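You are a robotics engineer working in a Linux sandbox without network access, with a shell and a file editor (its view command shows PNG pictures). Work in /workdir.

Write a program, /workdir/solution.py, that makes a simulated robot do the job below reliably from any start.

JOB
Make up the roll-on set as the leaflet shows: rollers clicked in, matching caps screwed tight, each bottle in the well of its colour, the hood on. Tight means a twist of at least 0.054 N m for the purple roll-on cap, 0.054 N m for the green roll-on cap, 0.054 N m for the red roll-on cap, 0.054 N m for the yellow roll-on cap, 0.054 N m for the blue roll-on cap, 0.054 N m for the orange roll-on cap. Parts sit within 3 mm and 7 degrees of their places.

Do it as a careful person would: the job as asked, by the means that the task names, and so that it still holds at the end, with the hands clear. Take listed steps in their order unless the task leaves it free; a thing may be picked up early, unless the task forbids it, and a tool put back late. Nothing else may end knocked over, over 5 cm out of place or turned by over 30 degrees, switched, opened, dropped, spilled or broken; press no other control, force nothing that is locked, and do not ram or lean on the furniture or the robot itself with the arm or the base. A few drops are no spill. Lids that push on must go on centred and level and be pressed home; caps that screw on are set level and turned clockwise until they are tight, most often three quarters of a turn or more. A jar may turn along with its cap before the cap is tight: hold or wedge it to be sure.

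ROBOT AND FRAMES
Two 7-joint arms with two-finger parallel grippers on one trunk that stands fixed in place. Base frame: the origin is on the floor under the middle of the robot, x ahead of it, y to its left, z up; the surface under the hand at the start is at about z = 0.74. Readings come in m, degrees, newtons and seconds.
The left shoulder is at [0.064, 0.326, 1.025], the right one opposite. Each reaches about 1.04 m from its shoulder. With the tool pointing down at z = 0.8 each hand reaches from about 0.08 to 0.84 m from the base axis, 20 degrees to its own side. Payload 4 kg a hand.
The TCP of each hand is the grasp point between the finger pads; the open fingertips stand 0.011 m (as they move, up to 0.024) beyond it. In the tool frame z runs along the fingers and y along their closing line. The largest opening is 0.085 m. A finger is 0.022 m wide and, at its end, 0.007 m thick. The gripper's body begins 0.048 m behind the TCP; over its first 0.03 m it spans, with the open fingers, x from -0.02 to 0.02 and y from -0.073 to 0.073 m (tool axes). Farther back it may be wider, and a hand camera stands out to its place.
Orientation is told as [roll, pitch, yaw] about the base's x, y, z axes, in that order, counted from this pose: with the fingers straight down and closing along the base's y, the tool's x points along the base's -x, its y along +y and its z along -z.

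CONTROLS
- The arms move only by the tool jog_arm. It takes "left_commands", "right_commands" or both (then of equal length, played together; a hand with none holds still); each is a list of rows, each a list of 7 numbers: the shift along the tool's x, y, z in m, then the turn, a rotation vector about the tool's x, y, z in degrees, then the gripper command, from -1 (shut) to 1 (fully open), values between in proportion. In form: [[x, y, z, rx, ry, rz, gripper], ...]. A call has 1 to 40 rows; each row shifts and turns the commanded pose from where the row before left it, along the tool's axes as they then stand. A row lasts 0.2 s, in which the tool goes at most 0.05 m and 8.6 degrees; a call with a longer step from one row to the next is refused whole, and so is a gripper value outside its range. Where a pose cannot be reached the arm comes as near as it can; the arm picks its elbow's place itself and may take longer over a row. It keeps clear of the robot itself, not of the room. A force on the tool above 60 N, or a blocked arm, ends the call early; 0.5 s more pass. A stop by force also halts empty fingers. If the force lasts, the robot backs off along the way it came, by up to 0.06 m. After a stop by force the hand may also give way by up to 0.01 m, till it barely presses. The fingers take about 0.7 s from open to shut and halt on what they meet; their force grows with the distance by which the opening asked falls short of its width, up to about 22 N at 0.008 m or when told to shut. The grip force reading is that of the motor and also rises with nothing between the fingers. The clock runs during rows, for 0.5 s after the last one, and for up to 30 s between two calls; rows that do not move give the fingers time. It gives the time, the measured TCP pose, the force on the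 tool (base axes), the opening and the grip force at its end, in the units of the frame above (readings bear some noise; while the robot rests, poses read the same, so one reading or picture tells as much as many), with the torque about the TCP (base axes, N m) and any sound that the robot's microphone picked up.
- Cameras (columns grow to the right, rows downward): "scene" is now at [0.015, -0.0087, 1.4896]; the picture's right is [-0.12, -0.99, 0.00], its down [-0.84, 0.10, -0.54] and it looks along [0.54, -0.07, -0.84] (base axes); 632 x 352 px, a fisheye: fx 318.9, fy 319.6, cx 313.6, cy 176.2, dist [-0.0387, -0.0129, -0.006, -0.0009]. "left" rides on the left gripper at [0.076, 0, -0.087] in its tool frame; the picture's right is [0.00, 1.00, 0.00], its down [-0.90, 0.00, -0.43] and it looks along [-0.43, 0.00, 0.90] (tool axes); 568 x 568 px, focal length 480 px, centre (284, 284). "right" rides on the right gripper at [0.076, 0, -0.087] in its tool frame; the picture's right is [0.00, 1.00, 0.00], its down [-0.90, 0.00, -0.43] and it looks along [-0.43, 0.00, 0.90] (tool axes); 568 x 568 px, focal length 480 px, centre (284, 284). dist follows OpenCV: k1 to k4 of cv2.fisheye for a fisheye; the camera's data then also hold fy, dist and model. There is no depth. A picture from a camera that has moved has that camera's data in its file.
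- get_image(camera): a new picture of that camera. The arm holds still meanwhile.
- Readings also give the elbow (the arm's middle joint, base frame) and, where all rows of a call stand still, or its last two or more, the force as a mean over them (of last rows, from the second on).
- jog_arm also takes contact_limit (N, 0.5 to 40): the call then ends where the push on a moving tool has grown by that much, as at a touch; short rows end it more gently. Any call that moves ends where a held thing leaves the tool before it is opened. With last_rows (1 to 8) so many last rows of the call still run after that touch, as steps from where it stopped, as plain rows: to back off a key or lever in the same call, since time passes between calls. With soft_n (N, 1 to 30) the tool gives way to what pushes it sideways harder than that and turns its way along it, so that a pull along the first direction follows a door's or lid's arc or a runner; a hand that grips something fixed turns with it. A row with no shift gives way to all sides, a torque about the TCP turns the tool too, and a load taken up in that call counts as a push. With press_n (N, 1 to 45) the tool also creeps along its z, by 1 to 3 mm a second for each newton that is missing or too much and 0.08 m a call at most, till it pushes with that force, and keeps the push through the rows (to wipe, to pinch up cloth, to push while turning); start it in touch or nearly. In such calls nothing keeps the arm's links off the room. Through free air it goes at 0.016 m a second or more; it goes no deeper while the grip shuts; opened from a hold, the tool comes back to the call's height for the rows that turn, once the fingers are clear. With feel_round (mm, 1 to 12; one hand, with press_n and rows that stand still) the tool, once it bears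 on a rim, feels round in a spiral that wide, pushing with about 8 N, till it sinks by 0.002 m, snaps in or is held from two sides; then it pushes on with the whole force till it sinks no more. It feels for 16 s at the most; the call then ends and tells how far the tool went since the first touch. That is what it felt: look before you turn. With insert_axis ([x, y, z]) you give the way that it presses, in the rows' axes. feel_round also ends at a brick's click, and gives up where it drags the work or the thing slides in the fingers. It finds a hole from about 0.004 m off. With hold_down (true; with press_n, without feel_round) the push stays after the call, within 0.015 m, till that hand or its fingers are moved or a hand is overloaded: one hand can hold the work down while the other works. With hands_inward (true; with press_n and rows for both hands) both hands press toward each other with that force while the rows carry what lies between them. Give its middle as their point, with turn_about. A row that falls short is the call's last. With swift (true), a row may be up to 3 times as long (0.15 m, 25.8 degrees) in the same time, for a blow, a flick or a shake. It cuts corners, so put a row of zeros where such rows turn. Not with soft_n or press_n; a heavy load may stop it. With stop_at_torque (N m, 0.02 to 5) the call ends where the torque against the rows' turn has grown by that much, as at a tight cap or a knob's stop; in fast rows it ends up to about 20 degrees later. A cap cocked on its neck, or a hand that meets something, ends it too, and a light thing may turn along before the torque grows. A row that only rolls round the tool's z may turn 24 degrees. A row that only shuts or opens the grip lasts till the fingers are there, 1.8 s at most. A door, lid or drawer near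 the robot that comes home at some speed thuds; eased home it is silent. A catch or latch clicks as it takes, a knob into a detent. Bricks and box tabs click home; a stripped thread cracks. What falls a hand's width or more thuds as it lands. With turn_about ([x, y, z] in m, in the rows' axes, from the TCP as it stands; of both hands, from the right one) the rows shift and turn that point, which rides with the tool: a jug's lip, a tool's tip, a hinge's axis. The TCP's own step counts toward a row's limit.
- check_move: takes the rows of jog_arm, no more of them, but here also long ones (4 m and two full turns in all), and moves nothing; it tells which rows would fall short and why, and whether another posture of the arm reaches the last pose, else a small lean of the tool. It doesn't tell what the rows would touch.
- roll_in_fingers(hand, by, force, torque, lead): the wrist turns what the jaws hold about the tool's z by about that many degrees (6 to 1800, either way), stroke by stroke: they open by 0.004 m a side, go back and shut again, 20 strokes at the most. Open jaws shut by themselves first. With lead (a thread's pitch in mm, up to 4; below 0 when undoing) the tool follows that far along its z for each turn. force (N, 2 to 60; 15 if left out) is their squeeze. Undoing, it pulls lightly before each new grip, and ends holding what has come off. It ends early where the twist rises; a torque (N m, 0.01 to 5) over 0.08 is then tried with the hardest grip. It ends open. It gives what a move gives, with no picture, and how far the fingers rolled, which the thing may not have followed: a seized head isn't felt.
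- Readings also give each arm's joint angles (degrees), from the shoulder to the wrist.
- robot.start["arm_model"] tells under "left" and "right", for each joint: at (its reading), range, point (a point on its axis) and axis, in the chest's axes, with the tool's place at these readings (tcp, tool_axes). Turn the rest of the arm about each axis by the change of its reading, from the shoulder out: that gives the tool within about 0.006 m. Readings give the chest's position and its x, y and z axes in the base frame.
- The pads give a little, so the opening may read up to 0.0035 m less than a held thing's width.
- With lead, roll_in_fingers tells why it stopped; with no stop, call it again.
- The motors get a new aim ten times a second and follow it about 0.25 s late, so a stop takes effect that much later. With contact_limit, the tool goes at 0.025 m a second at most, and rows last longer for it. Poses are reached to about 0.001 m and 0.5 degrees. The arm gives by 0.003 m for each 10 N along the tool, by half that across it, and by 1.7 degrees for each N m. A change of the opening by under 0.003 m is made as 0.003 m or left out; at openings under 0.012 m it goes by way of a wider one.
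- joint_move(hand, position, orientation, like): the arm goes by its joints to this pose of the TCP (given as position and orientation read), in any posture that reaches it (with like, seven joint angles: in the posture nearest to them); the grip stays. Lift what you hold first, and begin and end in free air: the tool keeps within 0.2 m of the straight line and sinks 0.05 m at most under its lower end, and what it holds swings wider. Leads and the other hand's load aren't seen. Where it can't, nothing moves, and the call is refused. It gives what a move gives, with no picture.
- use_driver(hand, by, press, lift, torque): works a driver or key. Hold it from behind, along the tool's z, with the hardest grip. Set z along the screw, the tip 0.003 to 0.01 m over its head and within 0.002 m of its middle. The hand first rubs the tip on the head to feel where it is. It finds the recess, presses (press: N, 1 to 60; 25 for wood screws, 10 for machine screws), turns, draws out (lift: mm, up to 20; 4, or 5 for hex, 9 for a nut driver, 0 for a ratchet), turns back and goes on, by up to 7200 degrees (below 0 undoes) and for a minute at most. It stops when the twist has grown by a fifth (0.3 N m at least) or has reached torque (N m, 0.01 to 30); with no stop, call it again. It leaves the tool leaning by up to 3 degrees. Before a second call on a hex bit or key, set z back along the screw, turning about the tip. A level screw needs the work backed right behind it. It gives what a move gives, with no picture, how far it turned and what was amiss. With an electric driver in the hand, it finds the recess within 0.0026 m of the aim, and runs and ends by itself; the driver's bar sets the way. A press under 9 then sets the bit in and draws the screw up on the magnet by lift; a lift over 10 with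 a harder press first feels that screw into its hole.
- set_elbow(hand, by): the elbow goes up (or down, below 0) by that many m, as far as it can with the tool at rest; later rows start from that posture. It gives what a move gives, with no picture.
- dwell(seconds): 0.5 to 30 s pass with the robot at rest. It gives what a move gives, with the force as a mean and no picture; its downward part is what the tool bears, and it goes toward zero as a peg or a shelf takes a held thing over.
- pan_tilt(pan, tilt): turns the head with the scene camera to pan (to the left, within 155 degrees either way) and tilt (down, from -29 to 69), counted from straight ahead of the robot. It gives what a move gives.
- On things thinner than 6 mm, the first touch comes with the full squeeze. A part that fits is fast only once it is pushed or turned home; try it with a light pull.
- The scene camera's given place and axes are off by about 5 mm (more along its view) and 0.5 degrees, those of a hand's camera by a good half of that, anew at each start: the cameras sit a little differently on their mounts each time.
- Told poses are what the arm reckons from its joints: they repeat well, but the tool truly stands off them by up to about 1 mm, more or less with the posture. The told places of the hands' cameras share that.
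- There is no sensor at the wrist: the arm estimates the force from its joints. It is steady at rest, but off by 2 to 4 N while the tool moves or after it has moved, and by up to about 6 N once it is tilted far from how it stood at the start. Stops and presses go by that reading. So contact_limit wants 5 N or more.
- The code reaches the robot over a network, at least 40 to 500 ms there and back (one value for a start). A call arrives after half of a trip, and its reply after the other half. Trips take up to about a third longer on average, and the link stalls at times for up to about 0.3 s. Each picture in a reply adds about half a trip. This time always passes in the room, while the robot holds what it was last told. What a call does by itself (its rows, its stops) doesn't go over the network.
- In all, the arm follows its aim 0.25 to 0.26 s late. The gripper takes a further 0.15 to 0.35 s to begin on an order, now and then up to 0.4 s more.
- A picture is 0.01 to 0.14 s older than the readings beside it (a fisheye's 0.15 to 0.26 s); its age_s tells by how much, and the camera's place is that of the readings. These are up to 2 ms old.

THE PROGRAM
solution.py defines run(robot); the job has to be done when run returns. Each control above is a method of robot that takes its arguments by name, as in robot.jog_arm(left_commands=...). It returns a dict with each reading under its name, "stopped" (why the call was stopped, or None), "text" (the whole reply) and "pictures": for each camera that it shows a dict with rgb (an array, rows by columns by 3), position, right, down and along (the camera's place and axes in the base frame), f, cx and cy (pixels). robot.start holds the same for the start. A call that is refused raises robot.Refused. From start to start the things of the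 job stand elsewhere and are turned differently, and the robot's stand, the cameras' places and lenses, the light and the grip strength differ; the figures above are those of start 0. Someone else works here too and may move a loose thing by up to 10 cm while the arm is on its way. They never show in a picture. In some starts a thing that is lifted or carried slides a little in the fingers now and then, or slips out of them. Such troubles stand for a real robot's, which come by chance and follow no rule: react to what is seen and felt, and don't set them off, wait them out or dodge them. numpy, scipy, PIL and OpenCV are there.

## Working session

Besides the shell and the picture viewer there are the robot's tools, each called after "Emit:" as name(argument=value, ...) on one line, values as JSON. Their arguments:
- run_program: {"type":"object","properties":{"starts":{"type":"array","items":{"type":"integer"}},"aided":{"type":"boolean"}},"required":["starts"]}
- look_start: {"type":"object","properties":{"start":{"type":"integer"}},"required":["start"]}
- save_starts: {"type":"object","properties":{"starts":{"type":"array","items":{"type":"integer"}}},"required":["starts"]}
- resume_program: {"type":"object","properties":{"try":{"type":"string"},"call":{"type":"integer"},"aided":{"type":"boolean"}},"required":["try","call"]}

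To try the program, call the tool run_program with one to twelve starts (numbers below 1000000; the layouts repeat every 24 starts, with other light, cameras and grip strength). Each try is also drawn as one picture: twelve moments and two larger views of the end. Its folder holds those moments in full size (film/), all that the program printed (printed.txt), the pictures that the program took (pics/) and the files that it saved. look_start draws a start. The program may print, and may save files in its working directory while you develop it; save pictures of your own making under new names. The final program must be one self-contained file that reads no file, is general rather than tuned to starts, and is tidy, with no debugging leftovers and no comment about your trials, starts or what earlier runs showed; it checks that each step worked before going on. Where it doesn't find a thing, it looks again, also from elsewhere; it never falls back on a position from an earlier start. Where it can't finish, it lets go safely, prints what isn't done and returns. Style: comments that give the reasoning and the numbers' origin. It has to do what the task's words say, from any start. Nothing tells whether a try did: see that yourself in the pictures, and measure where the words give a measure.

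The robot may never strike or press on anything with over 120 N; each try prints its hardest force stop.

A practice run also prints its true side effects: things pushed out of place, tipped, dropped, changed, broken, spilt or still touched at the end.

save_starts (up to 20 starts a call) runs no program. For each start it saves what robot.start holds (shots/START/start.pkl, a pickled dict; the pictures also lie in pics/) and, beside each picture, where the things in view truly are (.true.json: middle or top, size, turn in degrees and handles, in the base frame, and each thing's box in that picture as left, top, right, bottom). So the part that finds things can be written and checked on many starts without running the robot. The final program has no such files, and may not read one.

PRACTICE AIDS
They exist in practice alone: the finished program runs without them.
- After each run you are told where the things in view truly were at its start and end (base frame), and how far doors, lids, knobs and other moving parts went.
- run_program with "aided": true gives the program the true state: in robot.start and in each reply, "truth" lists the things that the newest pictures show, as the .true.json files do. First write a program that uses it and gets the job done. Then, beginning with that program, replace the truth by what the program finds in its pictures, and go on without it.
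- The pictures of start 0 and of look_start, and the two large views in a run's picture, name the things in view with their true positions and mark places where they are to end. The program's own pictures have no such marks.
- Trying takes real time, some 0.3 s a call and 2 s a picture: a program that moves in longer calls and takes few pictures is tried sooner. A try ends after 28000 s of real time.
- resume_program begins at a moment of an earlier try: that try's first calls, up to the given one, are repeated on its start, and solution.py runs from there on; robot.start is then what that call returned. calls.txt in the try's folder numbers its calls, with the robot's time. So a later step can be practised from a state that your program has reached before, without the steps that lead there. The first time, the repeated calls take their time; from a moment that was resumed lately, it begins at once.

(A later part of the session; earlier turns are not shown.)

```bash
cd /workdir; sed -n 1,330p src/60_job.py
```

```text
# ---------------------------------------------------------------- the job

# A cap that rests on its thread has its open end this far above the bottle's bottom; two turns take it 5 mm down.
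CAP_REST, CAP_TRAVEL, THREAD_PITCH = 0.0575, 0.005, 2.6
# The job asks for 0.054 N m. The wrist's reading is rough, so nearly twice that is given.
TIGHT = 0.1
# A bottle is lifted this far in its well while its cap is turned: the fingers, 9 mm down on the cap,
# then pass over the caps beside it.
LIFT, CAP_GRIP = 0.015, 0.009
# A true part's outline has a contrast of 0.35 or more.
SEEN = 0.25
# A plan that costs this much has a finger within 2 mm of something, or a joint at its end.
AWKWARD = 10.0
# What it costs to move a thing twice.
DETOUR = 4.0


class Job:
    def __init__(self, robot):
        self.link, self.room = Link(robot), Room()
        self.arms = [Arm(self.link, self.room, name) for name in ("left", "right")]
        self.arms[0].other, self.arms[1].other = self.arms[::-1]
        self.wells = {}
        self.surveys = 0
        self.shake = 0.0
        # Places where a close look did not find the part that was thought to be there, or where no hand gets.
        self.doubts = []

    def need(self, kind, colour=None):
        thing = self.room.one(kind, colour)
        if thing is None:
            raise Trouble(f"the {Thing(kind, None, colour)} is nowhere to be seen")
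        return thing

    def besides(self, *things):
        """All other parts but those in the hands."""
        return [t for t in self.room.things if t not in things and t not in [arm.load for arm in self.arms]]

    # ------------------------------------------------------------ taking stock

    def sweep(self):
        """Overlapping views straight down on the table, each time from other places."""
        views, axes = [], tool_axes(0, 25.5)
        aside = level_way(137.5 * self.surveys) * 0.035 * (self.surveys > 0)
        self.surveys += 1
        for arm, ys in zip(self.arms, ((0.36, 0.22, 0.08), (-0.47, -0.33, -0.19, -0.05))):
            arm.other.park()
            arm.open(FULL_OPENING)
            shots = []
            for row, x in enumerate((0.39, 0.565, 0.74)):
                for y in ys[::(-1) ** row]:
                    arm.travel(Pose(aside + [x, y, TABLE + 0.38] - axes @ arm.camera.mount.p, axes))
                    shots.append((arm.picture(), arm.pose))
            if arm.camera.wood is None:
                calibrate(arm.camera, shots)
            views += [View(rgb, arm.camera, tool, arm.camera.blind(FULL_OPENING)) for rgb, tool in shots]
        return views

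    def find_set(self, views):
        """Finds the set by its plinth: near where it was, or else anywhere on the table."""
        room, plinth = self.room, self.room.fitted("plinth")
        sighting = Sighting(facing(views, plinth.middle, 4), SHAPES["plinth"], "walnut", self.besides(plinth))
        found = sighting.refine(plinth.pose, 0.008, 3.0)
        if sighting.contrast(found) < SEEN * 0.6:
            matches = find_box(views, "plinth", [])
            if not matches:
                raise Trouble("the plinth is nowhere to be seen")
            found = max(matches, key=lambda match: match[1])[0].pose
        room.move_set(level_motion(plinth.pose, found))

    def missed(self, views):
        """The parts that are not seen at their places in the set."""
        placed = [thing for thing in self.room.things if thing.fitted and thing.kind in ROUND and not thing.fast]
        return [thing for thing in placed if presence(views, thing) < SEEN * 0.6]

    def landings(self, views, kind):
        """Matches on the set for a part that was dropped: a box may rest anywhere on it, a round part in its own place."""
        if kind not in self.room.dropped:
            return []
        if kind in BOXES:
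            return find_box(views, kind, [], PLINTH[2])
        action, wanted, colour = self.open_steps()[0]
        if (action, wanted) != ("fit", kind):
            return []
        thing = Thing(kind, self.seat(kind, colour), colour)
        thing.fitted = True
        # An empty place scores up to 0.36, a filled one 0.59 or more.
        score = presence(views, thing)
        return [(thing, score)] if score > 2 * SEEN else []

    def take_stock(self, views):
        """Finds every part that is not in the set, and maps what else is on the table.
        A part that is missed in the set counts as out of it only if it is found elsewhere."""
        room = self.room
        room.things = [thing for thing in room.things if thing.fitted]
        room.table = table_cells(views)
        missed = self.missed(views)

        def trust(match):
            return match[1] * 0.6 ** sum(np.linalg.norm(match[0].middle - place) < 0.01 for place in self.doubts)

        def keep(find, kind, colour=None, count=1):
            wanted = count - len(room.all(kind, colour))
            doubtful = [thing for thing in missed if thing in room.all(kind, colour)]
            matches = find(wanted + len(doubtful)) + self.landings(views, kind) if wanted or doubtful else []
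            for thing, score in sorted(matches, key=trust, reverse=True):
                apart = thing.fitted or all(np.linalg.norm(thing.middle - other.middle) > 0.01 for other in room.things)
                if score > SEEN and apart and colour in (None, thing.colour) and wanted + len(doubtful) > 0:
                    room.things.append(thing)
                    wanted -= 1
                    if wanted < 0:
                        room.things.remove(doubtful.pop())
                        wanted = 0

        for kind in ("block", "plinth", "hood"):
            keep(lambda _: find_box(views, kind, room.things), kind)
        # After each failure, more of the less likely spots are tried.
        more = round(4 * self.shake)
        for colour in COLOURS:
            keep(lambda count: find_round(views, "cap", colour, room.things, count + more), "cap", colour)
        bottles = functools.cache(lambda: find_round(views, "bottle", None, room.things, 7 - len(room.all("bottle")) + more))
        for colour in COLOURS:
            keep(lambda _: bottles(), "bottle", colour)
        keep(lambda count: find_round(views, "roller", None, room.things, count + more), "roller", count=len(COLOURS))
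        room.set_heights(foreign_heights(views, room.things))

    def survey(self):
        views = self.sweep()
        if self.room.fitted("plinth"):
            self.find_set(views)
        self.take_stock(views)
        self.need("hood")
        self.need("plinth").fitted = True

    # ------------------------------------------------------------ taking and putting

    def locate(self, thing, views):
        """Measures a loose part again from close by. A lying one may have rolled or turned a little,
        and a roller's ends are told apart more surely from there."""
        sighting = sight_of(views, thing, self.room.things)
        rough = fit_box(sighting, thing.pose, 0.005 * thing.raised) if thing.kind == "hood" or thing.raised else thing.pose
        found = sighting.refine(rough, 0.006, 12.0 if thing.lies else 2.0 * (thing.kind in BOXES), 0.0006)
        # Rollers, upright caps and parts that lie with a weak outline are easily taken to rest in another way.
        if thing.kind == "roller" or (sighting.contrast(found) <= 2 * SEEN if thing.lies else thing.kind == "cap"):
            afresh = Thing(thing.kind, found, thing.colour)
            if rest_on_table(views, afresh, self.besides(thing)) > sighting.contrast(found) + 0.03:
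                found, thing.lead = afresh.pose, 0.0
        seen = sighting.contrast(found) > SEEN * 0.8
        if thing.kind == "bottle":
            # In front of the plinth or behind the hood its outline is weak; from straight above its label does not show.
            colour, shown = label_colour(views, Thing("bottle", found))
            seen = seen or shown > 0.35 if colour == thing.colour else seen and shown < 0.1
        if not seen:
            self.doubts.append(thing.middle)
            raise Trouble(f"the {thing} is not where it was")
        thing.pose = found
        if thing.kind == "cap":
            self.weigh_ends(thing, open_end_lead(views, thing))

    @staticmethod
    def weigh_ends(cap, lead):
        """Adds what a view says about a cap's ends to what was known, and turns its pose over if that tips the scale."""
        cap.lead += lead
        if cap.lead < 0:
            cap.pose, cap.lead = turned_over(cap), -cap.lead

    def orient(self, arm, thing):
        """From above, a lying cap's ends look alike and the block's labels do not show: it takes a slanting look."""
        arm.other.park()
        if thing.kind == "block":
            # A face shows to a hand that leans toward it, or to one beyond it whose camera looks back.
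            ways = ((0, 60), (180, -10), (0, 50), (180, 0))
            choices = [[(thing.pose.yaw + side + off + back, tilt, 0.24) for off in (0, 25, -25) for back, tilt in ways]
                       for side in (90, 270)]
            views = [view for view in (arm.view_of(thing.middle, choice) for choice in choices) if view]
            self.locate(thing, views)
            self.wells, thing.lead = read_block(views, thing), 1.0
        else:
            axis = heading_of(thing.pose.R[:, 2])
            view = arm.view_of(thing.middle, [(axis + side, tilt, 0.18) for tilt in (-5, 55, 5, 45) for side in (0, 180)])
            if view:
                self.locate(thing, [view])

    def pick_up(self, plan):
        """Takes the plan's thing; false if it turns out to lie another way than was planned for."""
        arm, grip, thing = plan.arm, plan.grip, plan.thing
        arm.other.park()
        arm.open(grip.opening)
        planned, lay = grip.pose(), thing.lies
        self.locate(thing, arm.view_pair(planned, thing.pose.apply(np.vstack(SHAPES[thing.kind])), planned.R[:, 1]))
        tool = grip.pose()
        if tool is None or thing.lies != lay or tool.R[:, 1] @ planned.R[:, 1] < math.cos(math.radians(15)):
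            return False
        arm.step_over(tool + -0.06 * tool.R[:, 2])
        arm.feel_along(tool, tool.R[:, 2], 0.03)
        if thing.lies:
            # An error in height would become one sideways when the part is set upright.
            thing.pose = thing.pose + UP * (arm.feel_table() + ROUND[thing.kind][0] - thing.pose.p[2])
            tool = grip.pose()
            arm.jog(tool)
        arm.shut()
        # A box reads wider in a leaning hand until it is lifted and can tip.
        askew = 0.0006 * abs(grip.roll) * (thing.kind in BOXES)
        if not GRIPS[thing.kind][0] - 0.003 < arm.width < grip.width + 0.003 + askew:
            raise Trouble(f"the fingers did not get the {thing}")
        # The pads square the part and bring it to their middle.
        grasp = as_held(thing, tool) + tool.R.T @ (tool.p - arm.pose.p) * [1, 0, 1]
        arm.load, arm.grasp, arm.taken_at, arm.held_width = thing, grasp, arm.pose, min(arm.width, grip.width)
        arm.shift(UP * 0.03, step=0.01)
        return True

    def let_go(self, arm):
        arm.open(min(FULL_OPENING, arm.width + RELEASE))
        arm.jog(arm.chain.within_reach(arm.pose + -0.05 * arm.pose.R[:, 2]), step=0.01)

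    def put_down(self, arm, tool):
        """Sets the load on the table, with the tool at about this pose; it may have slid down in the fingers."""
        arm.travel(arm.chain.within_reach(tool + UP * 0.03))
        for _ in range(2):
            arm.jog(tool + -0.002 * UP, step=0.003, contact_limit=6)
        self.let_go(arm)

    def put_back(self, arm):
        """Sets the load down where it came from. A box that the pads have tipped would not stand there, and goes to a roomy spot."""
        tools = [arm.taken_at]
        if arm.load.kind in BOXES and abs(arm.taken_at.R[2, 1]) > 0.03:
            tools = [place @ arm.grasp.inverse() for place in self.free_places(arm.load)]
        self.put_down(arm, min(tools, key=lambda tool: pose_cost(arm, tool, arm.width + RELEASE, [arm.load], (0.0, 0.06))))

    def free_places(self, thing):
        """Roomy poses on the table: for the hood out of the hands' way to the set, for the rest well within reach."""
        room = self.room
        lane = self.need("plinth").pose.apply(lattice((-0.16, 0.16), (-0.4, 0.0), (0.02, 0.02), 0.04))
        places = []
        for (x, y, _), heading in itertools.product(lattice((0.36, 0.72), (-0.44, 0.36), (0, 0), 0.04), (0, 45, 90, -45)):
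            if thing.kind in ("roller", "cap") or thing.lies:
                # The fingertips reach round a standing part by more than its radius, so it is let go 9 mm up.
                pose = lying(x, y, TABLE + ROUND[thing.kind][0] + 0.009 * (not thing.lies), heading)
            else:
                pose = standing(x, y, TABLE, heading)
            points = pose.apply(thing.points())
            if all(room.on_table(points + 0.04 * way) for way in ring(1.0, 0, 4)):
                worth = min(room.clearance(points, [thing]), 0.07)
                if thing.kind == "hood":
                    worth += min(Thing("hood", pose).distance(lane).min(), 0.06)
                    worth -= 0.01 * np.linalg.norm(pose.p - thing.pose.p)
                else:
                    worth -= 0.1 * abs(x - 0.5) + 0.02 * abs(y)
                places.append((worth, pose))
        best = [pose for _, pose in sorted(places, key=lambda place: -place[0])[:12]]
        return best + [Pose(pose.p, turn("z", 180) @ pose.R) for pose in best]

    def plan_aside(self, thing):
        return plan_move(self.arms, thing, self.free_places(thing), (), self.shake, fetch=True)

    @staticmethod
    def cost_by_way_of(plan, cost_of_step):
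        """What it costs to put a thing aside and then to do a step."""
        if plan.cost == math.inf:
            return math.inf
        place, plan.thing.pose = plan.thing.pose, plan.goal
        cost = plan.cost + DETOUR + cost_of_step()
        plan.thing.pose = place
        return cost

    def put_aside(self, plan):
        if self.pick_up(plan):
            self.put_down(plan.arm, plan.goal @ plan.arm.grasp.inverse())
            plan.thing.pose = plan.goal + UP * (TABLE - plan.goal.apply(plan.thing.points())[:, 2].min())

    def make_room(self, cost, cost_of_step, beside=()):
        """Moves the hood, or a loose part beside the given things, if an awkward step gets easier by that;
        tells whether it did."""
        if cost < AWKWARD:
            return False
        room, best = self.room, None
        for thing in [thing for thing in room.things if not thing.fitted]:
            gaps = [np.linalg.norm(thing.middle - other.middle) for other in beside if other is not thing]
            if thing.kind == "hood" or min(gaps, default=1) < 0.07:
                # Planning a move takes long, so it is first asked whether the step is easier with the thing gone.
                room.things.remove(thing)
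                without = cost_of_step() + DETOUR
                room.things.append(thing)
                if without < cost:
                    plan = self.plan_aside(thing)
                    total = self.cost_by_way_of(plan, cost_of_step)
                    if total < cost:
                        best, cost = plan, total
        if best:
            self.put_aside(best)
        return best is not None

    # ------------------------------------------------------------ fitting parts into the set

    def seat(self, kind, colour):
        """The pose that a part has in the set."""
        plinth = self.need("plinth").pose
        if kind in BOXES:
            return plinth + UP * ((BLOCK_SEAT if kind == "block" else HOOD_SEAT) - TABLE)
        if kind == "bottle":
            return plinth @ Pose([self.wells[colour], 0, BOTTLE_SEAT - TABLE])
        return self.room.fitted("bottle", colour).pose + UP * (BOTTLE_HEIGHT if kind == "roller" else CAP_REST)

    @staticmethod
    def sight(arm, tool, shape, cue, pose, others=(), rise=0.0005):
        """Looks at one feature of the set from near the tool's pose; gives the feature's pose."""
        whole = shape is SHAPES["plinth"]
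        across, apart = (pose.R @ [0.8, 0.6, 0], 0.14) if whole else (tool.R[:, 1], 0.07)
        sighting = Sighting(arm.view_pair(tool, pose.apply(np.vstack(shape)), across, apart), shape, cue, others)
        found = sighting.refine(pose, 0.007, 3.0 * whole, rise)
        if sighting.contrast(found) < SEEN * 0.6:
            raise Trouble("the set is not where it was")
        return found

    def align_set(self, arm, tool, shape, cue, pose, others=()):
        """Moves the whole set with one feature that is seen from close by; gives that motion."""
        motion = level_motion(pose, self.sight(arm, tool, shape, cue, pose, others))
        self.room.move_set(motion)
        return motion

    def align_plinth(self, arm):
        """Measures the plinth with an empty hand. Both its ends show only to a camera that faces across it."""
        plinth = self.need("plinth")
        arm.other.park()
        hover = Pose([*plinth.pose.p[:2], TABLE + 0.11], tool_axes(plinth.pose.yaw + 90, 15))
        return self.align_set(arm, hover, SHAPES["plinth"], "walnut", plinth.pose, self.besides(plinth))

    def aim(self, arm, goal, colour):
        """Brings the load near its place and gives the goal as it is seen from there.
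        A box's place was measured before; the caps that show through the hood confirm it."""
```

```bash
cd /workdir; sed -n 331,620p src/60_job.py
```

```text
        room, kind = self.room, arm.load.kind
        tool = goal @ arm.grasp.inverse() + UP * FITS[kind][0]
        if kind == "bottle":
            return self.align_set(arm, tool, WELL, "dark", goal, [t for t in room.all("bottle") if t.fitted]) @ goal
        if kind in ROUND:
            # A roller hides what is above the neck; its plug is inside and hides nothing.
            above = [Thing("roller", roller.pose + -ROUND["roller"][1] * UP) for roller in room.all("roller", colour)]
            return self.align_set(arm, tool, NECK, "dark", room.fitted("bottle", colour).pose, above) @ goal
        arm.travel(tool + UP * 0.03)
        if kind == "hood" and hue_match(arm.look(), room.all("cap")) < SEEN * 0.6:
            raise Trouble("the set is not where it was")
        return goal

    @staticmethod
    def touch_down(arm, tool, entry, low_enough):
        """Lowers the load till it touches, and gives how far above the tool's pose that is.
        The force reading is rough, so a touch that is too high counts only if it comes twice."""
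        arm.creep(tool + UP * (entry + 0.003))
        for _ in range(2):
            arm.jog(tool + -0.004 * UP, step=0.002, contact_limit=6)
            if arm.pose.p[2] - tool.p[2] < low_enough:
                break
        return arm.pose.p[2] - tool.p[2]

    def lower(self, arm, goal):
        """Sets the load in. Where it ends too high, it is tried again further and further to each side.
        If it ends only a little too high at the best of seven places, and does so twice, it is in."""
        entry, sure, likely = FITS[arm.load.kind]
        tool = goal @ arm.grasp.inverse()
        aside = level_way(heading_of(tool.R[:, 1])) * 0.0012
        steps = BOX_SEARCH if arm.load.kind in BOXES else [(*step, 0) for step in SEARCH]
        tools = [Pose(tool.p + np.cross(aside, UP) * ahead + aside * sideways, turn("z", 0.6 * spin) @ tool.R)
                 for ahead, sideways, spin in steps]
        heights = []
        for trial in tools:
            heights.append(self.touch_down(arm, trial, entry, sure))
            if heights[-1] < sure:
                return
            arm.shift(UP * 0.008, step=0.004)
            if len(heights) >= 7 and min(heights) < likely:
                best = np.argmin(heights)
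                heights[best] = self.touch_down(arm, tools[best], entry, likely)
                if heights[best] < likely:
                    return
                arm.shift(UP * 0.008, step=0.004)
        arm.jog(Pose(arm.pose.p * [1, 1, 0] + UP * (tool.p[2] + entry + 0.012), tool.R), step=0.01)
        raise Trouble(f"the {arm.load} does not go in")

    def set_in(self, arm, goal, colour):
        thing, snaps = arm.load, self.link.snaps
        arm.step_over(goal @ arm.grasp.inverse() + UP * (FITS[thing.kind][0] + 0.012))
        if thing.kind == "cap":
            # Held upright, a cap shows the camera its top in full light: that settles which end is up.
            lead = open_end_lead([arm.look(at_load=True)], Thing("cap", SLIDING @ arm.grasp))
            if lead < -0.3:
                self.put_back(arm)
                return self.weigh_ends(thing, -thing.lead - 2)
        self.lower(arm, goal)
        self.let_go(arm)
        if thing.kind == "block":
            # The block hid the plinth on the way down, and an end on the rim tips it without a firm touch.
            goal = self.align_plinth(arm) @ goal
            if not is_seated(arm.last_pair, goal):
                self.room.dropped.add("block")
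                raise Trouble("the block is not seated")
        thing.pose, thing.colour, thing.fitted = goal, colour, True
        thing.fast = thing.kind == "roller" and self.link.snaps > snaps

    def plan_fit(self, things, goals, skip):
        """The easiest way to bring one of the things to its place, if need be by way of a roomy spot.
        A box that rests on the set always goes there first: it may be askew, and it hides the plinth."""
        if things[0].raised:
            return self.plan_aside(things[0])
        best = Plan()
        for thing in things:
            if best.cost > DETOUR:
                best = min(best, plan_move(self.arms, thing, goals, skip, self.shake))
        for thing in things:
            if best.cost > AWKWARD:
                aside = self.plan_aside(thing)
                if aside.cost < best.cost:
                    aside.cost = self.cost_by_way_of(aside, lambda: plan_move(self.arms, thing, goals, skip, self.shake).cost)
                    best = min(best, aside)
        return best

    def fit(self, kind, colour):
        """Brings one part to its place, or first does what that needs: a closer look, or making room."""
        room, seat = self.room, self.seat(kind, colour)
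        goals = [seat, seat @ standing(0, 0, 0, 180)] if kind == "hood" else [seat]
        below = [thing for thing in room.things if thing.fitted and (thing.colour == colour or kind in BOXES)]
        things = [thing for thing in room.all(kind) if not thing.fitted and thing.colour in (None, colour)]
        if not things:
            raise Trouble(f"the {Thing(kind, None, colour)} is nowhere to be seen")
        if things[0].lead < 0.1 and not things[0].raised and (kind == "block" or kind == "cap" and things[0].lies):
            self.orient(self.arms[int(things[0].middle[1] < 0)], things[0])
        plan = self.plan_fit(things, goals, below)
        if kind != "hood" and self.make_room(plan.cost, lambda: self.plan_fit(things, goals, below).cost, things):
            return
        if plan.cost == math.inf:
            self.doubts += [thing.middle for thing in things]
            room.loosen()
            raise Trouble(f"no hand can bring the {things[0]} to its place")
        if plan.aside:
            return self.put_aside(plan)
        if kind in BOXES:
            # A box hides the plinth's ends from the hand that holds it, so the hand looks beforehand.
            plan.goal = self.align_plinth(plan.arm) @ plan.goal
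        if self.pick_up(plan):
            self.set_in(plan.arm, self.aim(plan.arm, plan.goal, colour), colour)

    # ------------------------------------------------------------ making parts fast

    def level_pose(self, arm, point, tilt, opening, skip):
        """The best pose for a level hand that has a point 7 mm behind its fingertips, where the fingers are thin
        enough to go between the bottles. Room is made for it if need be."""
        poses = [Pose(point - level_way(heading) * 0.017, tool_axes(heading, tilt)) for heading in range(-90, 91, 5)]

        def costs():
            return [ending_cost(arm, pose, opening, skip) for pose in poses]

        self.make_room(min(costs()), lambda: min(costs()))
        if min(costs()) == math.inf:
            self.room.loosen()
            raise Trouble(f"the {arm.name} hand does not get at the set")
        return poses[np.argmin(costs())]

    def press(self, kind, colour):
        """Presses a roller's ball with the side of the shut fingers. It snaps in at about 19 N."""
        roller = self.room.fitted(kind, colour)
        skip = [roller, self.room.fitted("bottle", colour)]
        arm = min(self.arms, key=lambda arm: np.linalg.norm(arm.pose.p - roller.pose.p))
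        pose = self.level_pose(arm, roller.pose.p + UP * (ROUND[kind][2] + 0.011), 90, 0.0, skip)
        arm.other.park()
        arm.travel(pose + UP * 0.02)
        arm.shut()
        arm.creep(pose + UP * 0.005)
        snaps = self.link.snaps
        for force in (24, 34):
            arm.jog(pose + -0.035 * UP, step=0.0015, contact_limit=force)
            arm.jog(pose + UP * 0.005, step=0.005)
            if self.link.snaps > snaps:
                roller.fast = True
                break
        arm.shift(UP * 0.02)
        if not roller.fast:
            raise Trouble(f"the {roller} did not snap in")

    def turning_plan(self, bottle):
        """The arm that turns a bottle's cap, its pose, and how the other hand moves the bottle for that.
        A hand that points straight down does not reach a far set, so the lifted bottle is then leaned
        toward the robot, about the middle of what stays in the well."""
        pivot = Pose(bottle.pose.p + UP * (WELL_DEPTH - LIFT) / 2, self.need("plinth").pose.R)
        height = CAP_REST + ROUND["cap"][2] - CAP_GRIP + tip_length(GRIPS["cap"][0])
        for lean in range(0, 17, 2):
            motion = (pivot + UP * LIFT) @ Pose([0, 0, 0], turn("x", lean)) @ pivot.inverse()
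            choices = []
            for arm, heading in itertools.product(self.arms, range(0, 360, 15)):
                pose = motion @ Pose(bottle.pose.p + UP * height, tool_axes(heading))
                joints, stretch = arm.chain.posture(pose), arm.chain.stretch(pose + UP * 0.03)
                if joints is not None and stretch < arm.chain.reach - 0.006:
                    choices.append((arm.chain.strain(joints) + (joints[6] / 40) ** 2 + stretch * 50, arm, pose))
            if choices:
                return *min(choices, key=lambda choice: choice[0])[1:], lean, motion
        raise Trouble(f"no hand gets above the {bottle}")

    def screw(self, arm, tool, cap, rest):
        """Turns a cap till it is tight. The tool's pose is the one for a cap that still rests on its thread."""
        def seen_at(sunk):
            # From above, its rounded edge makes a cap seem 1 mm lower than it is.
            return self.sight(arm, tool, SHAPES["cap"], cap.colour, rest + -sunk * axis, rise=0.004).p + 0.001 * axis

        axis = rest.R[:, 2]
        arm.open(0.028)
        grip = tool + (seen_at(cap.sunk) - rest.p)
        arm.step_over(grip + -0.03 * grip.R[:, 2])
        arm.feel_along(grip, grip.R[:, 2], 0.025)
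        if cap.cocked:
            self.link.call("roll_in_fingers", hand=arm.name, by=-360, force=15, lead=-THREAD_PITCH)
        # The first stop may be a catch in the thread; a second one at once shows that the cap is fast.
        stops = rolled = 0
        for _ in range(6):
            reply = self.link.call("roll_in_fingers", hand=arm.name, by=360, force=15, torque=TIGHT, lead=THREAD_PITCH)
            rolled += abs(reply.get("fingers rolled", 0))
            stops = stops + 1 if "torque" in (reply["stopped"] or "") else 0
            if stops == 2 or reply["stopped"] and not stops:
                break
        arm.order = arm.width
        arm.jog(arm.chain.within_reach(arm.pose + -0.04 * grip.R[:, 2]), step=0.01)
        # A cap that is fast too high up is cocked, unless it has made nearly all of its two turns. One that
        # seems too low has slid down with its bottle, and the other hand's pads may have pinched it.
        # The height is seen within 1 mm; one that stays the same try after try is more and more likely to be right.
        above, allowed = CAP_TRAVEL + (seen_at(CAP_TRAVEL) - rest.p) @ axis, 0.0027 + self.shake * 0.0003
        cap.sunk = CAP_TRAVEL - np.clip(above, 0, CAP_TRAVEL)
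        cap.cocked = stops == 2 and above > allowed + 0.0018 * (rolled > 600)
        if stops < 2 or cap.cocked or above < -allowed:
            raise Trouble(f"the {cap} does not come tight")

    def tighten(self, kind, colour):
        """One hand holds the bottle from the front while the other turns the cap from above."""
        room = self.room
        bottle, cap = room.fitted("bottle", colour), room.fitted(kind, colour)
        turner, _, lean, _ = self.turning_plan(bottle)
        holder = turner.other
        skip = [thing for thing in room.things if thing.fitted and thing.colour == colour] + [room.one("block")]
        # At this height the pads are 3 mm above the block and 4 mm under the tight cap. The hand points down
        # by 8 degrees to clear the table, or so that the lean brings it to nearly level.
        hold = self.level_pose(holder, bottle.pose.p + UP * (0.036 + lean * 0.0001), min(82, 88 - lean), 0.027, skip)
        turner.park()
        holder.open(0.027)
        seen = self.sight(holder, hold, SHAPES[kind], colour, cap.pose)
        found = level_motion(cap.pose, seen)
        room.move_set(found)
        # A cap that seems too high shows that the outstretched arm sags; its fingers would then scrape the block.
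        hold = found @ hold + UP * np.clip(seen.p[2] - cap.pose.p[2], 0, 0.0025)
        holder.step_over(hold + -0.06 * hold.R[:, 2])
        holder.feel_along(hold, hold.R[:, 2], 0.04)
        holder.shut()
        if abs(holder.width - GRIPS["bottle"][0]) > 0.003:
            raise Trouble(f"the fingers did not get the {bottle}")
        _, above, _, motion = self.turning_plan(bottle)
        try:
            holder.jog(hold + UP * LIFT * 0.8, step=0.003)
            for _ in range(2):
                holder.jog(motion @ hold, step=0.002)
            self.screw(turner, above, cap, motion @ self.seat(kind, colour))
            cap.fast = True
        finally:
            cap.pose = self.seat(kind, colour) + -UP * (CAP_TRAVEL if cap.fast else cap.sunk)
            turner.park()
            holder.jog(hold + UP * LIFT * 0.8, step=0.002)
            for _ in range(2):
                holder.jog(hold, step=0.002, contact_limit=6)
            self.let_go(holder)

    # ------------------------------------------------------------ the order of work

    def open_steps(self):
        """What is still to do, in the leaflet's order."""
        row = sorted(COLOURS, key=lambda colour: self.wells.get(colour, 0))
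        steps = [("fit", "block", None)] + [("fit", "bottle", colour) for colour in row]
        steps += [(action, "roller", colour) for colour in row for action in ("fit", "press")]
        steps += [(action, "cap", colour) for action in ("fit", "tighten") for colour in row]
        steps += [("fit", "hood", None)]
        parts = [self.room.fitted(kind, colour) for _, kind, colour in steps]
        return [step for step, part in zip(steps, parts) if not (part and (step[0] == "fit" or part.fast))]

    def back_off(self):
        """Puts what a hand holds back where it came from, and draws both hands out of the work."""
        for arm in sorted(self.arms, key=lambda arm: -arm.pose.p[2]):
            try:
                if arm.load:
                    self.put_back(arm)
                elif arm.pose.p[2] < TABLE + 0.13:
                    self.let_go(arm)
                arm.park()
            except Trouble as trouble:
                print(trouble)

    def work(self):
        """Does the first open step, again and again. After any trouble the whole table is surveyed anew,
        since a part may have been moved or dropped. A step is given up after eight failures."""
        tries, failures, surveyed = collections.Counter(), collections.Counter(), False
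        while self.open_steps():
            step = action, kind, colour = self.open_steps()[0]
            tries[step] += 1
            if failures[step] == 8 or tries[step] > 20:
                break
            if tries[step] == 1:
                self.room.leeway = LEEWAY
            self.shake = 2.0 * failures[step]
            try:
                if surveyed:
                    getattr(self, action)(kind, colour)
                else:
                    self.survey()
                surveyed = True
            except (Trouble, ValueError, cv2.error) as trouble:
                # The last two come from a fit to pictures that show nothing of use.
                print(f"{trouble}; looking again")
                failures[step] += 1
                surveyed = False
                self.back_off()
        self.back_off()
        for action, kind, colour in self.open_steps():
            print(f"not done: {action} the {Thing(kind, None, colour)}")


def run(robot):
    Job(robot).work()
```

```bash
cd /workdir; cat src/20_room.py src/40_arm.py
```

```text
# ---------------------------------------------------------------- what stands on the table

# Round parts: radius, and the ends along their own z. A bottle's origin is its bottom,
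# a roller's the shoulder that seats on the neck, a cap's its open end.
ROUND = {"bottle": (0.010, 0.0, BOTTLE_HEIGHT), "roller": (0.00665, -0.007, 0.012), "cap": (0.0098, 0.0, 0.025)}
BOXES = {"plinth": PLINTH, "block": BLOCK, "hood": HOOD}


class Thing:
    """A part of the set. A box has its origin in the middle of its bottom and x along its length."""

    def __init__(self, kind, pose, colour=None):
        self.kind, self.pose, self.colour = kind, pose, colour
        # How surely it is known which way round the part lies.
        self.lead = 0.0
        # Fitted: in its place in the set. Fast: clicked in or screwed tight.
        self.fitted = self.fast = False
        # For a cap: how far it is screwed down, and whether it has jammed on the way.
        self.sunk, self.cocked = 0.0, False

    def __str__(self):
        return f"{self.colour} {self.kind}" if self.colour else self.kind

    @property
    def middle(self):
        low, high = ROUND[self.kind][1:] if self.kind in ROUND else (0, BOXES[self.kind][2])
        return self.pose.p + self.pose.R[:, 2] * (low + high) / 2

    @property
    def lies(self):
        return abs(self.pose.R[2, 2]) < 0.5

    @property
    def raised(self):
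        """Whether it is a loose box that rests on something; the lowest step of the set is 7 mm high."""
        return self.kind in BOXES and not self.fitted and self.pose.p[2] > TABLE + 0.004

    def points(self):
        """Its skin, in its own axes."""
        if self.kind in BOXES:
            return box_points(BOXES[self.kind], 0.03)
        radius, low, high = ROUND[self.kind]
        return np.vstack([ring(radius, z, 8) for z in np.linspace(low, high, 4)])

    def distance(self, points):
        own = self.pose.inverse().apply(points)
        if self.kind in ROUND:
            radius, low, high = ROUND[self.kind]
            out = np.c_[np.hypot(own[:, 0], own[:, 1]) - radius, np.maximum(low - own[:, 2], own[:, 2] - high)]
        else:
            half = np.array(BOXES[self.kind]) / 2
            out = abs(own - half * UP) - half
        gap = np.linalg.norm(np.maximum(out, 0), axis=1) + np.minimum(out.max(1), 0)
        if self.kind == "hood":
            knob = np.linalg.norm(own - UP * (HOOD[2] + KNOB_HEIGHT / 2), axis=1) - KNOB_HEIGHT * 0.8
            gap = np.minimum(gap, knob)
        return gap


# The part of the table that is searched and mapped: x range, y range.
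AREA = ((0.22, 0.96), (-0.66, 0.54))
VOXEL, LEEWAY = 0.005, 0.002


class Room:
    """The set's parts, and the distance to everything else: leaflets, holders, other kits."""

    def __init__(self):
        self.things = []
        self.foreign = None
        self.table = None
        # The kinds of part of which one has slipped out of the fingers, and may have landed on the set.
        self.dropped = set()
        # The map errs on the safe side, by up to two voxels at a leaflet's side; so much of that is given up.
        self.leeway = LEEWAY

    def loosen(self):
        """Gives up more of the map's margin, when no pose is free."""
        self.leeway = min(self.leeway + 0.003, LEEWAY + 2 * VOXEL)

    def all(self, kind, colour=None):
        return [t for t in self.things if t.kind == kind and colour in (None, t.colour)]

    def one(self, kind, colour=None):
        return next(iter(self.all(kind, colour)), None)

    def fitted(self, kind, colour=None):
        return next((t for t in self.all(kind, colour) if t.fitted), None)

    def move_set(self, motion):
        for thing in self.things:
            if thing.fitted:
                thing.pose = motion @ thing.pose

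    def on_table(self, points):
        cells = (points[:, :2] - [AREA[0][0], AREA[1][0]]) / VOXEL
        return ndimage.map_coordinates(self.table.astype(np.uint8), cells.T, order=0).all()

    def set_heights(self, heights):
        """Takes a map of the foreign things' heights over the table, one cell a voxel. Distances inside them are negative."""
        filled = heights[:, :, None] > (np.arange(80) + 0.5) * VOXEL
        outside, inside = (ndimage.distance_transform_edt(cells) - 0.5 for cells in (~filled, filled))
        self.foreign = np.where(filled, -inside, outside).astype(np.float32) * VOXEL

    def clearance(self, points, skip=()):
        """The least distance from the points to anything but the table top and the things skipped."""
        least = 0.2
        if self.foreign is not None:
            cells = (points - [AREA[0][0], AREA[1][0], TABLE + VOXEL / 2]) / VOXEL
            least = min(least, ndimage.map_coordinates(self.foreign, cells.T, order=1, mode="nearest").min() + self.leeway)
        low = points[points[:, 2] < TABLE + 0.2]
        if len(low):
            corners = low.min(0), low.max(0)
            for thing in self.things:
                away = np.linalg.norm(thing.middle - np.clip(thing.middle, *corners))
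                if thing not in skip and away - (0.04 if thing.kind in ROUND else 0.13) < least:
                    least = min(least, thing.distance(low).min())
        return least


# ---------------------------------------------------------------- the arms

# Room that a travelling hand leaves around itself: the arm's simple model is off by up to 16 mm.
TRAVEL_ROOM = 0.025
# It also stays above the height of a bottle, since someone may have moved one.
TRAVEL_FLOOR = TABLE + BOTTLE_HEIGHT + 0.012


class Refusal(Trouble):
    """The robot would not do a call."""


class Link:
    """The robot, its latest readings and how many snaps it has heard."""

    def __init__(self, robot):
        self.robot = robot
        self.readings = robot.start
        self.snaps = 0

    def call(self, control, **arguments):
        try:
            reply = getattr(self.robot, control)(**arguments)
        except self.robot.Refused as refusal:
            raise Refusal(f"{control} was refused: {refusal}")
        if "left_position" in reply:
            self.readings = reply
        self.snaps += any("heard" in line and ("snap" in line or "click" in line) for line in reply["text"].split("\n"))
        return reply


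class Arm:
    def __init__(self, link, room, name):
        self.link, self.room, self.name = link, room, name
        self.side = 1 if name == "left" else -1
        self.chain = Chain(link.robot.start, name)
        self.other = None
        self.order = self.width
        # The thing in the fingers, its pose in the tool's frame, and the tool's pose and opening when it was taken.
        self.load = None
        self.grasp = None
        self.taken_at = None
        self.held_width = 0.0
        self.last_pair = []
        picture = link.robot.start["pictures"][name]
        told = Pose(picture["position"], np.array([picture["right"], picture["down"], picture["along"]]).T)
        mount = self.pose.inverse() @ told
        self.camera = Camera(Pose(mount.p, Rotation.from_matrix(mount.R).as_matrix()), picture)

    def reading(self, name):
        return np.array(self.link.readings[f"{self.name}_{name}"], float)

    @property
    def pose(self):
        return Pose(self.reading("position"), axes_from_angles(self.reading("orientation")))

    @property
    def joints(self):
        return self.reading("joint angles")

    @property
    def width(self):
        return float(self.reading("width"))

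    def load_points(self):
        """What the load hides from the camera, in the tool's frame. The hood is clear."""
        return self.grasp.apply(self.load.points()) if self.load and self.load.kind != "hood" else None

    def picture(self):
        return self.link.call("get_image", camera=self.name)["pictures"][self.name]["rgb"]

    def look(self, at_load=False):
        """A view of the room, without what the load hides; or one of the load, in the frame SLIDING."""
        if at_load:
            return View(self.picture(), self.camera, SLIDING, self.camera.blind(self.width))
        return View(self.picture(), self.camera, self.pose, self.camera.blind(self.width, self.load_points()))

    def run_rows(self, rows, **options):
        grip = min(1.0, 2 * self.order / FULL_OPENING - 1)
        rows = [[float(v) for v in row] + [grip] for row in rows]
        for first in range(0, len(rows), 40):
            reply = self.link.call("jog_arm", **{self.name + "_commands": rows[first:first + 40]}, **options)
            self.check_load(reply)
            if reply["stopped"]:
                break
        return reply

    def check_load(self, reply):
        if self.load and (self.width < self.held_width - 0.004 or "left the tool" in (reply["stopped"] or "")):
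            thing, self.load = self.load, None
            self.room.dropped.add(thing.kind)
            raise Trouble(f"the {thing} slipped out of the fingers")

    def open(self, width):
        if self.load:
            self.load.pose, self.load = self.pose @ self.grasp, None
        if width != self.order:
            self.order = width
            self.run_rows([[0] * 6])

    def shut(self):
        self.order = 0.0
        self.run_rows([[0] * 6])

    def jog(self, goal, step=0.03, **options):
        """A straight move. It is counted from the measured pose, so each one takes out the last one's error.
        The row at rest on its end makes the readings fit a picture taken after it."""
        here = self.pose
        shift = here.R.T @ (goal.p - here.p)
        spin = Rotation.from_matrix(here.R.T @ goal.R).as_rotvec(degrees=True)
        count = max(1, math.ceil(max(np.linalg.norm(shift) / step, np.linalg.norm(spin) / 6)))
        rows = [[*Rotation.from_rotvec(-spin * i / count, degrees=True).apply(shift / count), *spin / count]
                for i in range(count)]
        return self.run_rows(rows + [[0] * 6], **options)

    def shift(self, by, **options):
        return self.jog(self.pose + by, **options)

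    def creep(self, goal, way=-UP):
        """Arrives within 0.7 mm across the way: the joints stick by 1 mm, but alike in short steps along one way.
        False if a step ends over 2 mm short: something is in the way, and further steps would lean on it."""
        for short in (0.004, 0.002, 0.0):
            self.jog(goal + -short * way)
            if (goal.p - self.pose.p) @ way > short + 0.0022:
                return False
        # The ends of the block show an error in the hand's heading too.
        points = self.grasp.apply(self.load.points()) if self.load else np.zeros((1, 3))
        for _ in range(4):
            if np.linalg.norm(np.cross(self.pose.apply(points) - goal.apply(points), way), axis=1).max() > 0.0007:
                self.jog(goal + way * ((self.pose.p - goal.p) @ way))
        return True

    def feel_along(self, goal, way, distance):
        """Comes to the goal along a way, ready to stop at a touch, and creeps the last millimetres."""
        self.jog(goal + -distance * way)
        for _ in range(2):
            if not self.jog(goal + -0.006 * way, step=0.005, contact_limit=8)["stopped"]:
                break
        if np.linalg.norm(self.pose.p - goal.p) > 0.009 or not self.creep(goal, way):
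            self.jog(goal + -distance * way)
            raise Trouble(f"the {self.name} hand met something")

    def feel_table(self):
        """Touches the table with the fingertips and gives its height as the arm reckons it.
        The force reading is rough, so the touch is made twice."""
        goal = self.pose + -0.008 * UP
        for _ in range(2):
            self.jog(goal, step=0.001, contact_limit=5)
        height = self.pose.apply(hand_points(self.width))[:, 2].min()
        if abs(height - TABLE) > 0.004:
            raise Trouble(f"the {self.name} hand does not feel the table")
        return height

    def skin(self):
        points = hand_points(self.width)
        return np.vstack([points, self.grasp.apply(self.load.points())]) if self.load else points

    def clearance(self, points):
        """The least distance from points of this hand to the things in the room and to the other hand."""
        other = self.other.pose.apply(self.other.skin())
        near = points[((points > other.min(0) - 0.05) & (points < other.max(0) + 0.05)).all(1)]
        return cKDTree(other).query(near)[0].min(initial=self.room.clearance(points, [self.load]))

    def room_at(self, pose):
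        points = pose.apply(self.skin())
        return min(points[:, 2].min() - TABLE, self.clearance(points))

    def can_hover(self, pose, room=0.012):
        return self.chain.posture(pose) is not None and self.room_at(pose) > room

    def travel_margin(self, points):
        """By how much the points of a travelling hand have more room than it needs."""
        return min(points[:, 2].min() - TRAVEL_FLOOR, self.clearance(points) - TRAVEL_ROOM)

    def clear_above(self, pose):
        """The lowest pose straight above from which the hand can travel, so that a part which slips has not far to fall."""
        best, most, skin = pose, -math.inf, self.skin()
        for rise in np.arange(0, 0.25, 0.015):
            raised = self.chain.within_reach(pose + UP * rise) if rise else pose
            margin = self.travel_margin(raised.apply(skin))
            if margin > most + 0.002 and (not rise or self.chain.posture(raised) is not None):
                best, most = raised, margin
            if most > 0.012:
                break
        return best

    def margins_along(self, postures):
        """By how much the worst of these postures keeps each rule of travel: it has room, is off the trunk,
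        stays over the table and not far above it, and holds an open bottle or a box about upright."""
        elbow, wrist, tcp, axes = self.chain.forward(postures)
        upright = self.load and self.load.kind in ("bottle", "block", "hood") and not self.load.lies
        yield self.chain.off_trunk(elbow, wrist, tcp).min()
        yield min(tcp[:, 0].min() - 0.25, 0.55 - abs(tcp[:, 1] - self.side * 0.05).max())
        yield TABLE + (0.4 if self.load else 0.6) - tcp[:, 2].max()
        yield (axes @ self.grasp.R[:, 2])[:, 2].min() - 0.8 if upright else 0.0
        yield self.travel_margin((self.skin() @ axes.transpose(0, 2, 1) + tcp[:, None]).reshape(-1, 3))

    def routes(self, last, chance):
        """Clear paths from the present posture to another, as rows of joint angles: the direct one, ones on which
        the shoulder lifts the arm more and more, and ones that go round by chance."""
        first = self.joints
        share = np.linspace(0, 1, int(abs(last - first).max() / 3) + 12)[:, None]
        direct = first + share * (last - first)
        lifting = -np.sign(direct[:, 1:2]) * np.eye(7)[1] * np.minimum(1, abs(direct[:, 1:2]) / 25)
        bulge = np.minimum(1, 5 * np.minimum(share, 1 - share))
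        least = [min(0.0, margin - 0.004) for margin in self.margins_along([first, last])]
        detours = [lifting * angle for angle in (0, 4, 8, 13, 19, 25)]
        detours += [lifting * chance.uniform(0, 25) + chance.normal(0, spread, 7) for spread in np.linspace(5, 40, 300)]
        for detour in detours:
            path = direct + bulge * detour
            in_range = (abs(path[1:-1]) < self.chain.limit - 1).all() and path[:, 3].min() > 3
            if in_range and all(margin >= bound for margin, bound in zip(self.margins_along(path), least)):
                yield path

    def legs(self, path):
        """Cuts a path where turning the joints evenly would leave it, or would take the tool further
        from a straight line than joint_move allows."""
        start, ends, tcp = 0, [], self.chain.forward(path)[2]
        while start < len(path) - 1:
            for end in range(len(path) - 1, start, -1):
                share, part = np.linspace(0, 1, end - start + 1)[:, None], slice(start, end + 1)
                strays = abs(path[start] + share * (path[end] - path[start]) - path[part]).max()
                off_line = np.linalg.norm(tcp[start] + share * (tcp[end] - tcp[start]) - tcp[part], axis=1).max()
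                if strays < 1.5 and off_line < 0.06 and tcp[part, 2].min() > min(tcp[start, 2], tcp[end, 2]) - 0.025:
                    break
            ends.append(path[end])
            start = end
        return ends

    def follow(self, path, end):
        """Goes along a path by the joints; false if the robot refuses a leg, which then has moved nothing."""
        for joints in self.legs(path):
            _, _, tcp, axes = self.chain.forward(joints)
            pose = end if np.array_equal(joints, path[-1]) else Pose(tcp[0], axes[0])
            try:
                reply = self.link.call("joint_move", hand=self.name, position=[float(v) for v in pose.p],
                                       orientation=angles_from_axes(pose.R), like=[float(v) for v in joints])
            except Refusal:
                return False
            self.check_load(reply)
        return True

    def travel(self, goal):
        """Up, across and down."""
        start, end = self.clear_above(self.pose), self.clear_above(goal)
        if np.linalg.norm(start.p - self.pose.p) > 0.002:
            self.jog(start)
        last = self.chain.posture(end, self.chain.posture(goal))
        if last is None:
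            raise Trouble(f"the {self.name} hand does not reach")
        for refused in range(8):
            paths = self.routes(last, np.random.default_rng(refused))
            path = next(itertools.islice(paths, refused * 2, None), None)
            if path is not None and self.follow(path, end):
                break
        else:
            raise Trouble(f"no clear way for the {self.name} hand")
        self.jog(goal)
        if np.linalg.norm(self.pose.p - goal.p) > 0.008:
            raise Trouble(f"the {self.name} hand did not arrive")

    def step_over(self, goal):
        """A short move that keeps the posture: straight if that is clear, else as little higher as it takes."""
        start = self.pose
        least = min(0.008, self.room_at(start), self.room_at(goal)) - 0.001
        for height in min(start.p[2], goal.p[2]) + np.arange(0, 0.15, 0.015):
            first, last = (pose + UP * max(0, height - pose.p[2]) for pose in (start, goal))
            if all(self.room_at(Pose(p, goal.R)) > least for p in np.linspace(first.p, last.p, 12)):
                break
        else:
            raise Trouble(f"no clear way for the {self.name} hand")
        for pose in (first, last):
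            if min(np.linalg.norm(pose.p - end.p) for end in (start, goal)) > 0.001:
                self.jog(self.chain.within_reach(pose))
        self.jog(goal)

    def viewpoint(self, target, heading, tilt, distance):
        """The pose that has the target in the middle of the picture. At a tilt of 25 the camera looks straight down."""
        axes = tool_axes(heading, tilt)
        return Pose(target - axes @ self.camera.mount.apply(UP * distance), axes)

    def view_of(self, target, choices):
        """A view of the target from the first (heading, tilt, distance) that is free and within reach, or None."""
        for choice in choices:
            pose = self.viewpoint(target, *choice)
            if self.can_hover(pose, 0.02):
                self.travel(pose)
                return self.look()
        return None

    def view_pair(self, goal, target, across, apart=0.07):
        """Two views of the target's points, from a hand's width before the goal pose and from either side.
        They give depth too, and they share the arm's small errors with the move that follows."""
        clear = (~self.camera.blind(self.width, self.load_points())).astype(np.float32)
        best, most = None, 0.0
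        stands = ((0.075, 0.01), (0.075, -0.02), (0.11, -0.02), (0.075, 0.03), (0.11, 0.03), (0.075, 0.08), (0.075, 0.13),
                  (0.17, 0.0), (0.17, 0.06), (0.25, 0.0))
        for swing, (back, lift), middle in itertools.product((0, 15, -15), stands, (0.0, -0.5, 0.5)):
            hover = Pose(goal.p + UP * lift - goal.R[:, 2] * back, turn("z", swing) @ goal.R)
            poses = [self.chain.within_reach(hover + across * apart * (middle + share)) for share in (-0.5, 0.5)]
            shown = min(np.nan_to_num(sample(clear, self.camera.project(pose, target))).mean() for pose in poses)
            # A swing of the wrist is only for an arm that cannot fold any further, a far stand for a hemmed-in place.
            worth = shown * (0.5 if swing else 1) * (0.3 if back > 0.15 else 1)
            if worth > most + 0.1 and all(self.can_hover(pose) for pose in poses):
                best, most = poses, worth
        if best is None:
            raise Trouble(f"the {self.name} hand has no room to look")
        self.travel(best[0])
        first = self.look()
        self.step_over(best[1])
        self.last_pair = [first, self.look()]
        return self.last_pair

    def park(self):
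        """High up on its own side, out of the other arm's way and out of its pictures."""
        rest = Pose([0.33, self.side * 0.47, TABLE + 0.3], tool_axes(self.side * 20, 15))
        if np.linalg.norm(self.pose.p - rest.p) > 0.02:
            self.travel(rest)
```

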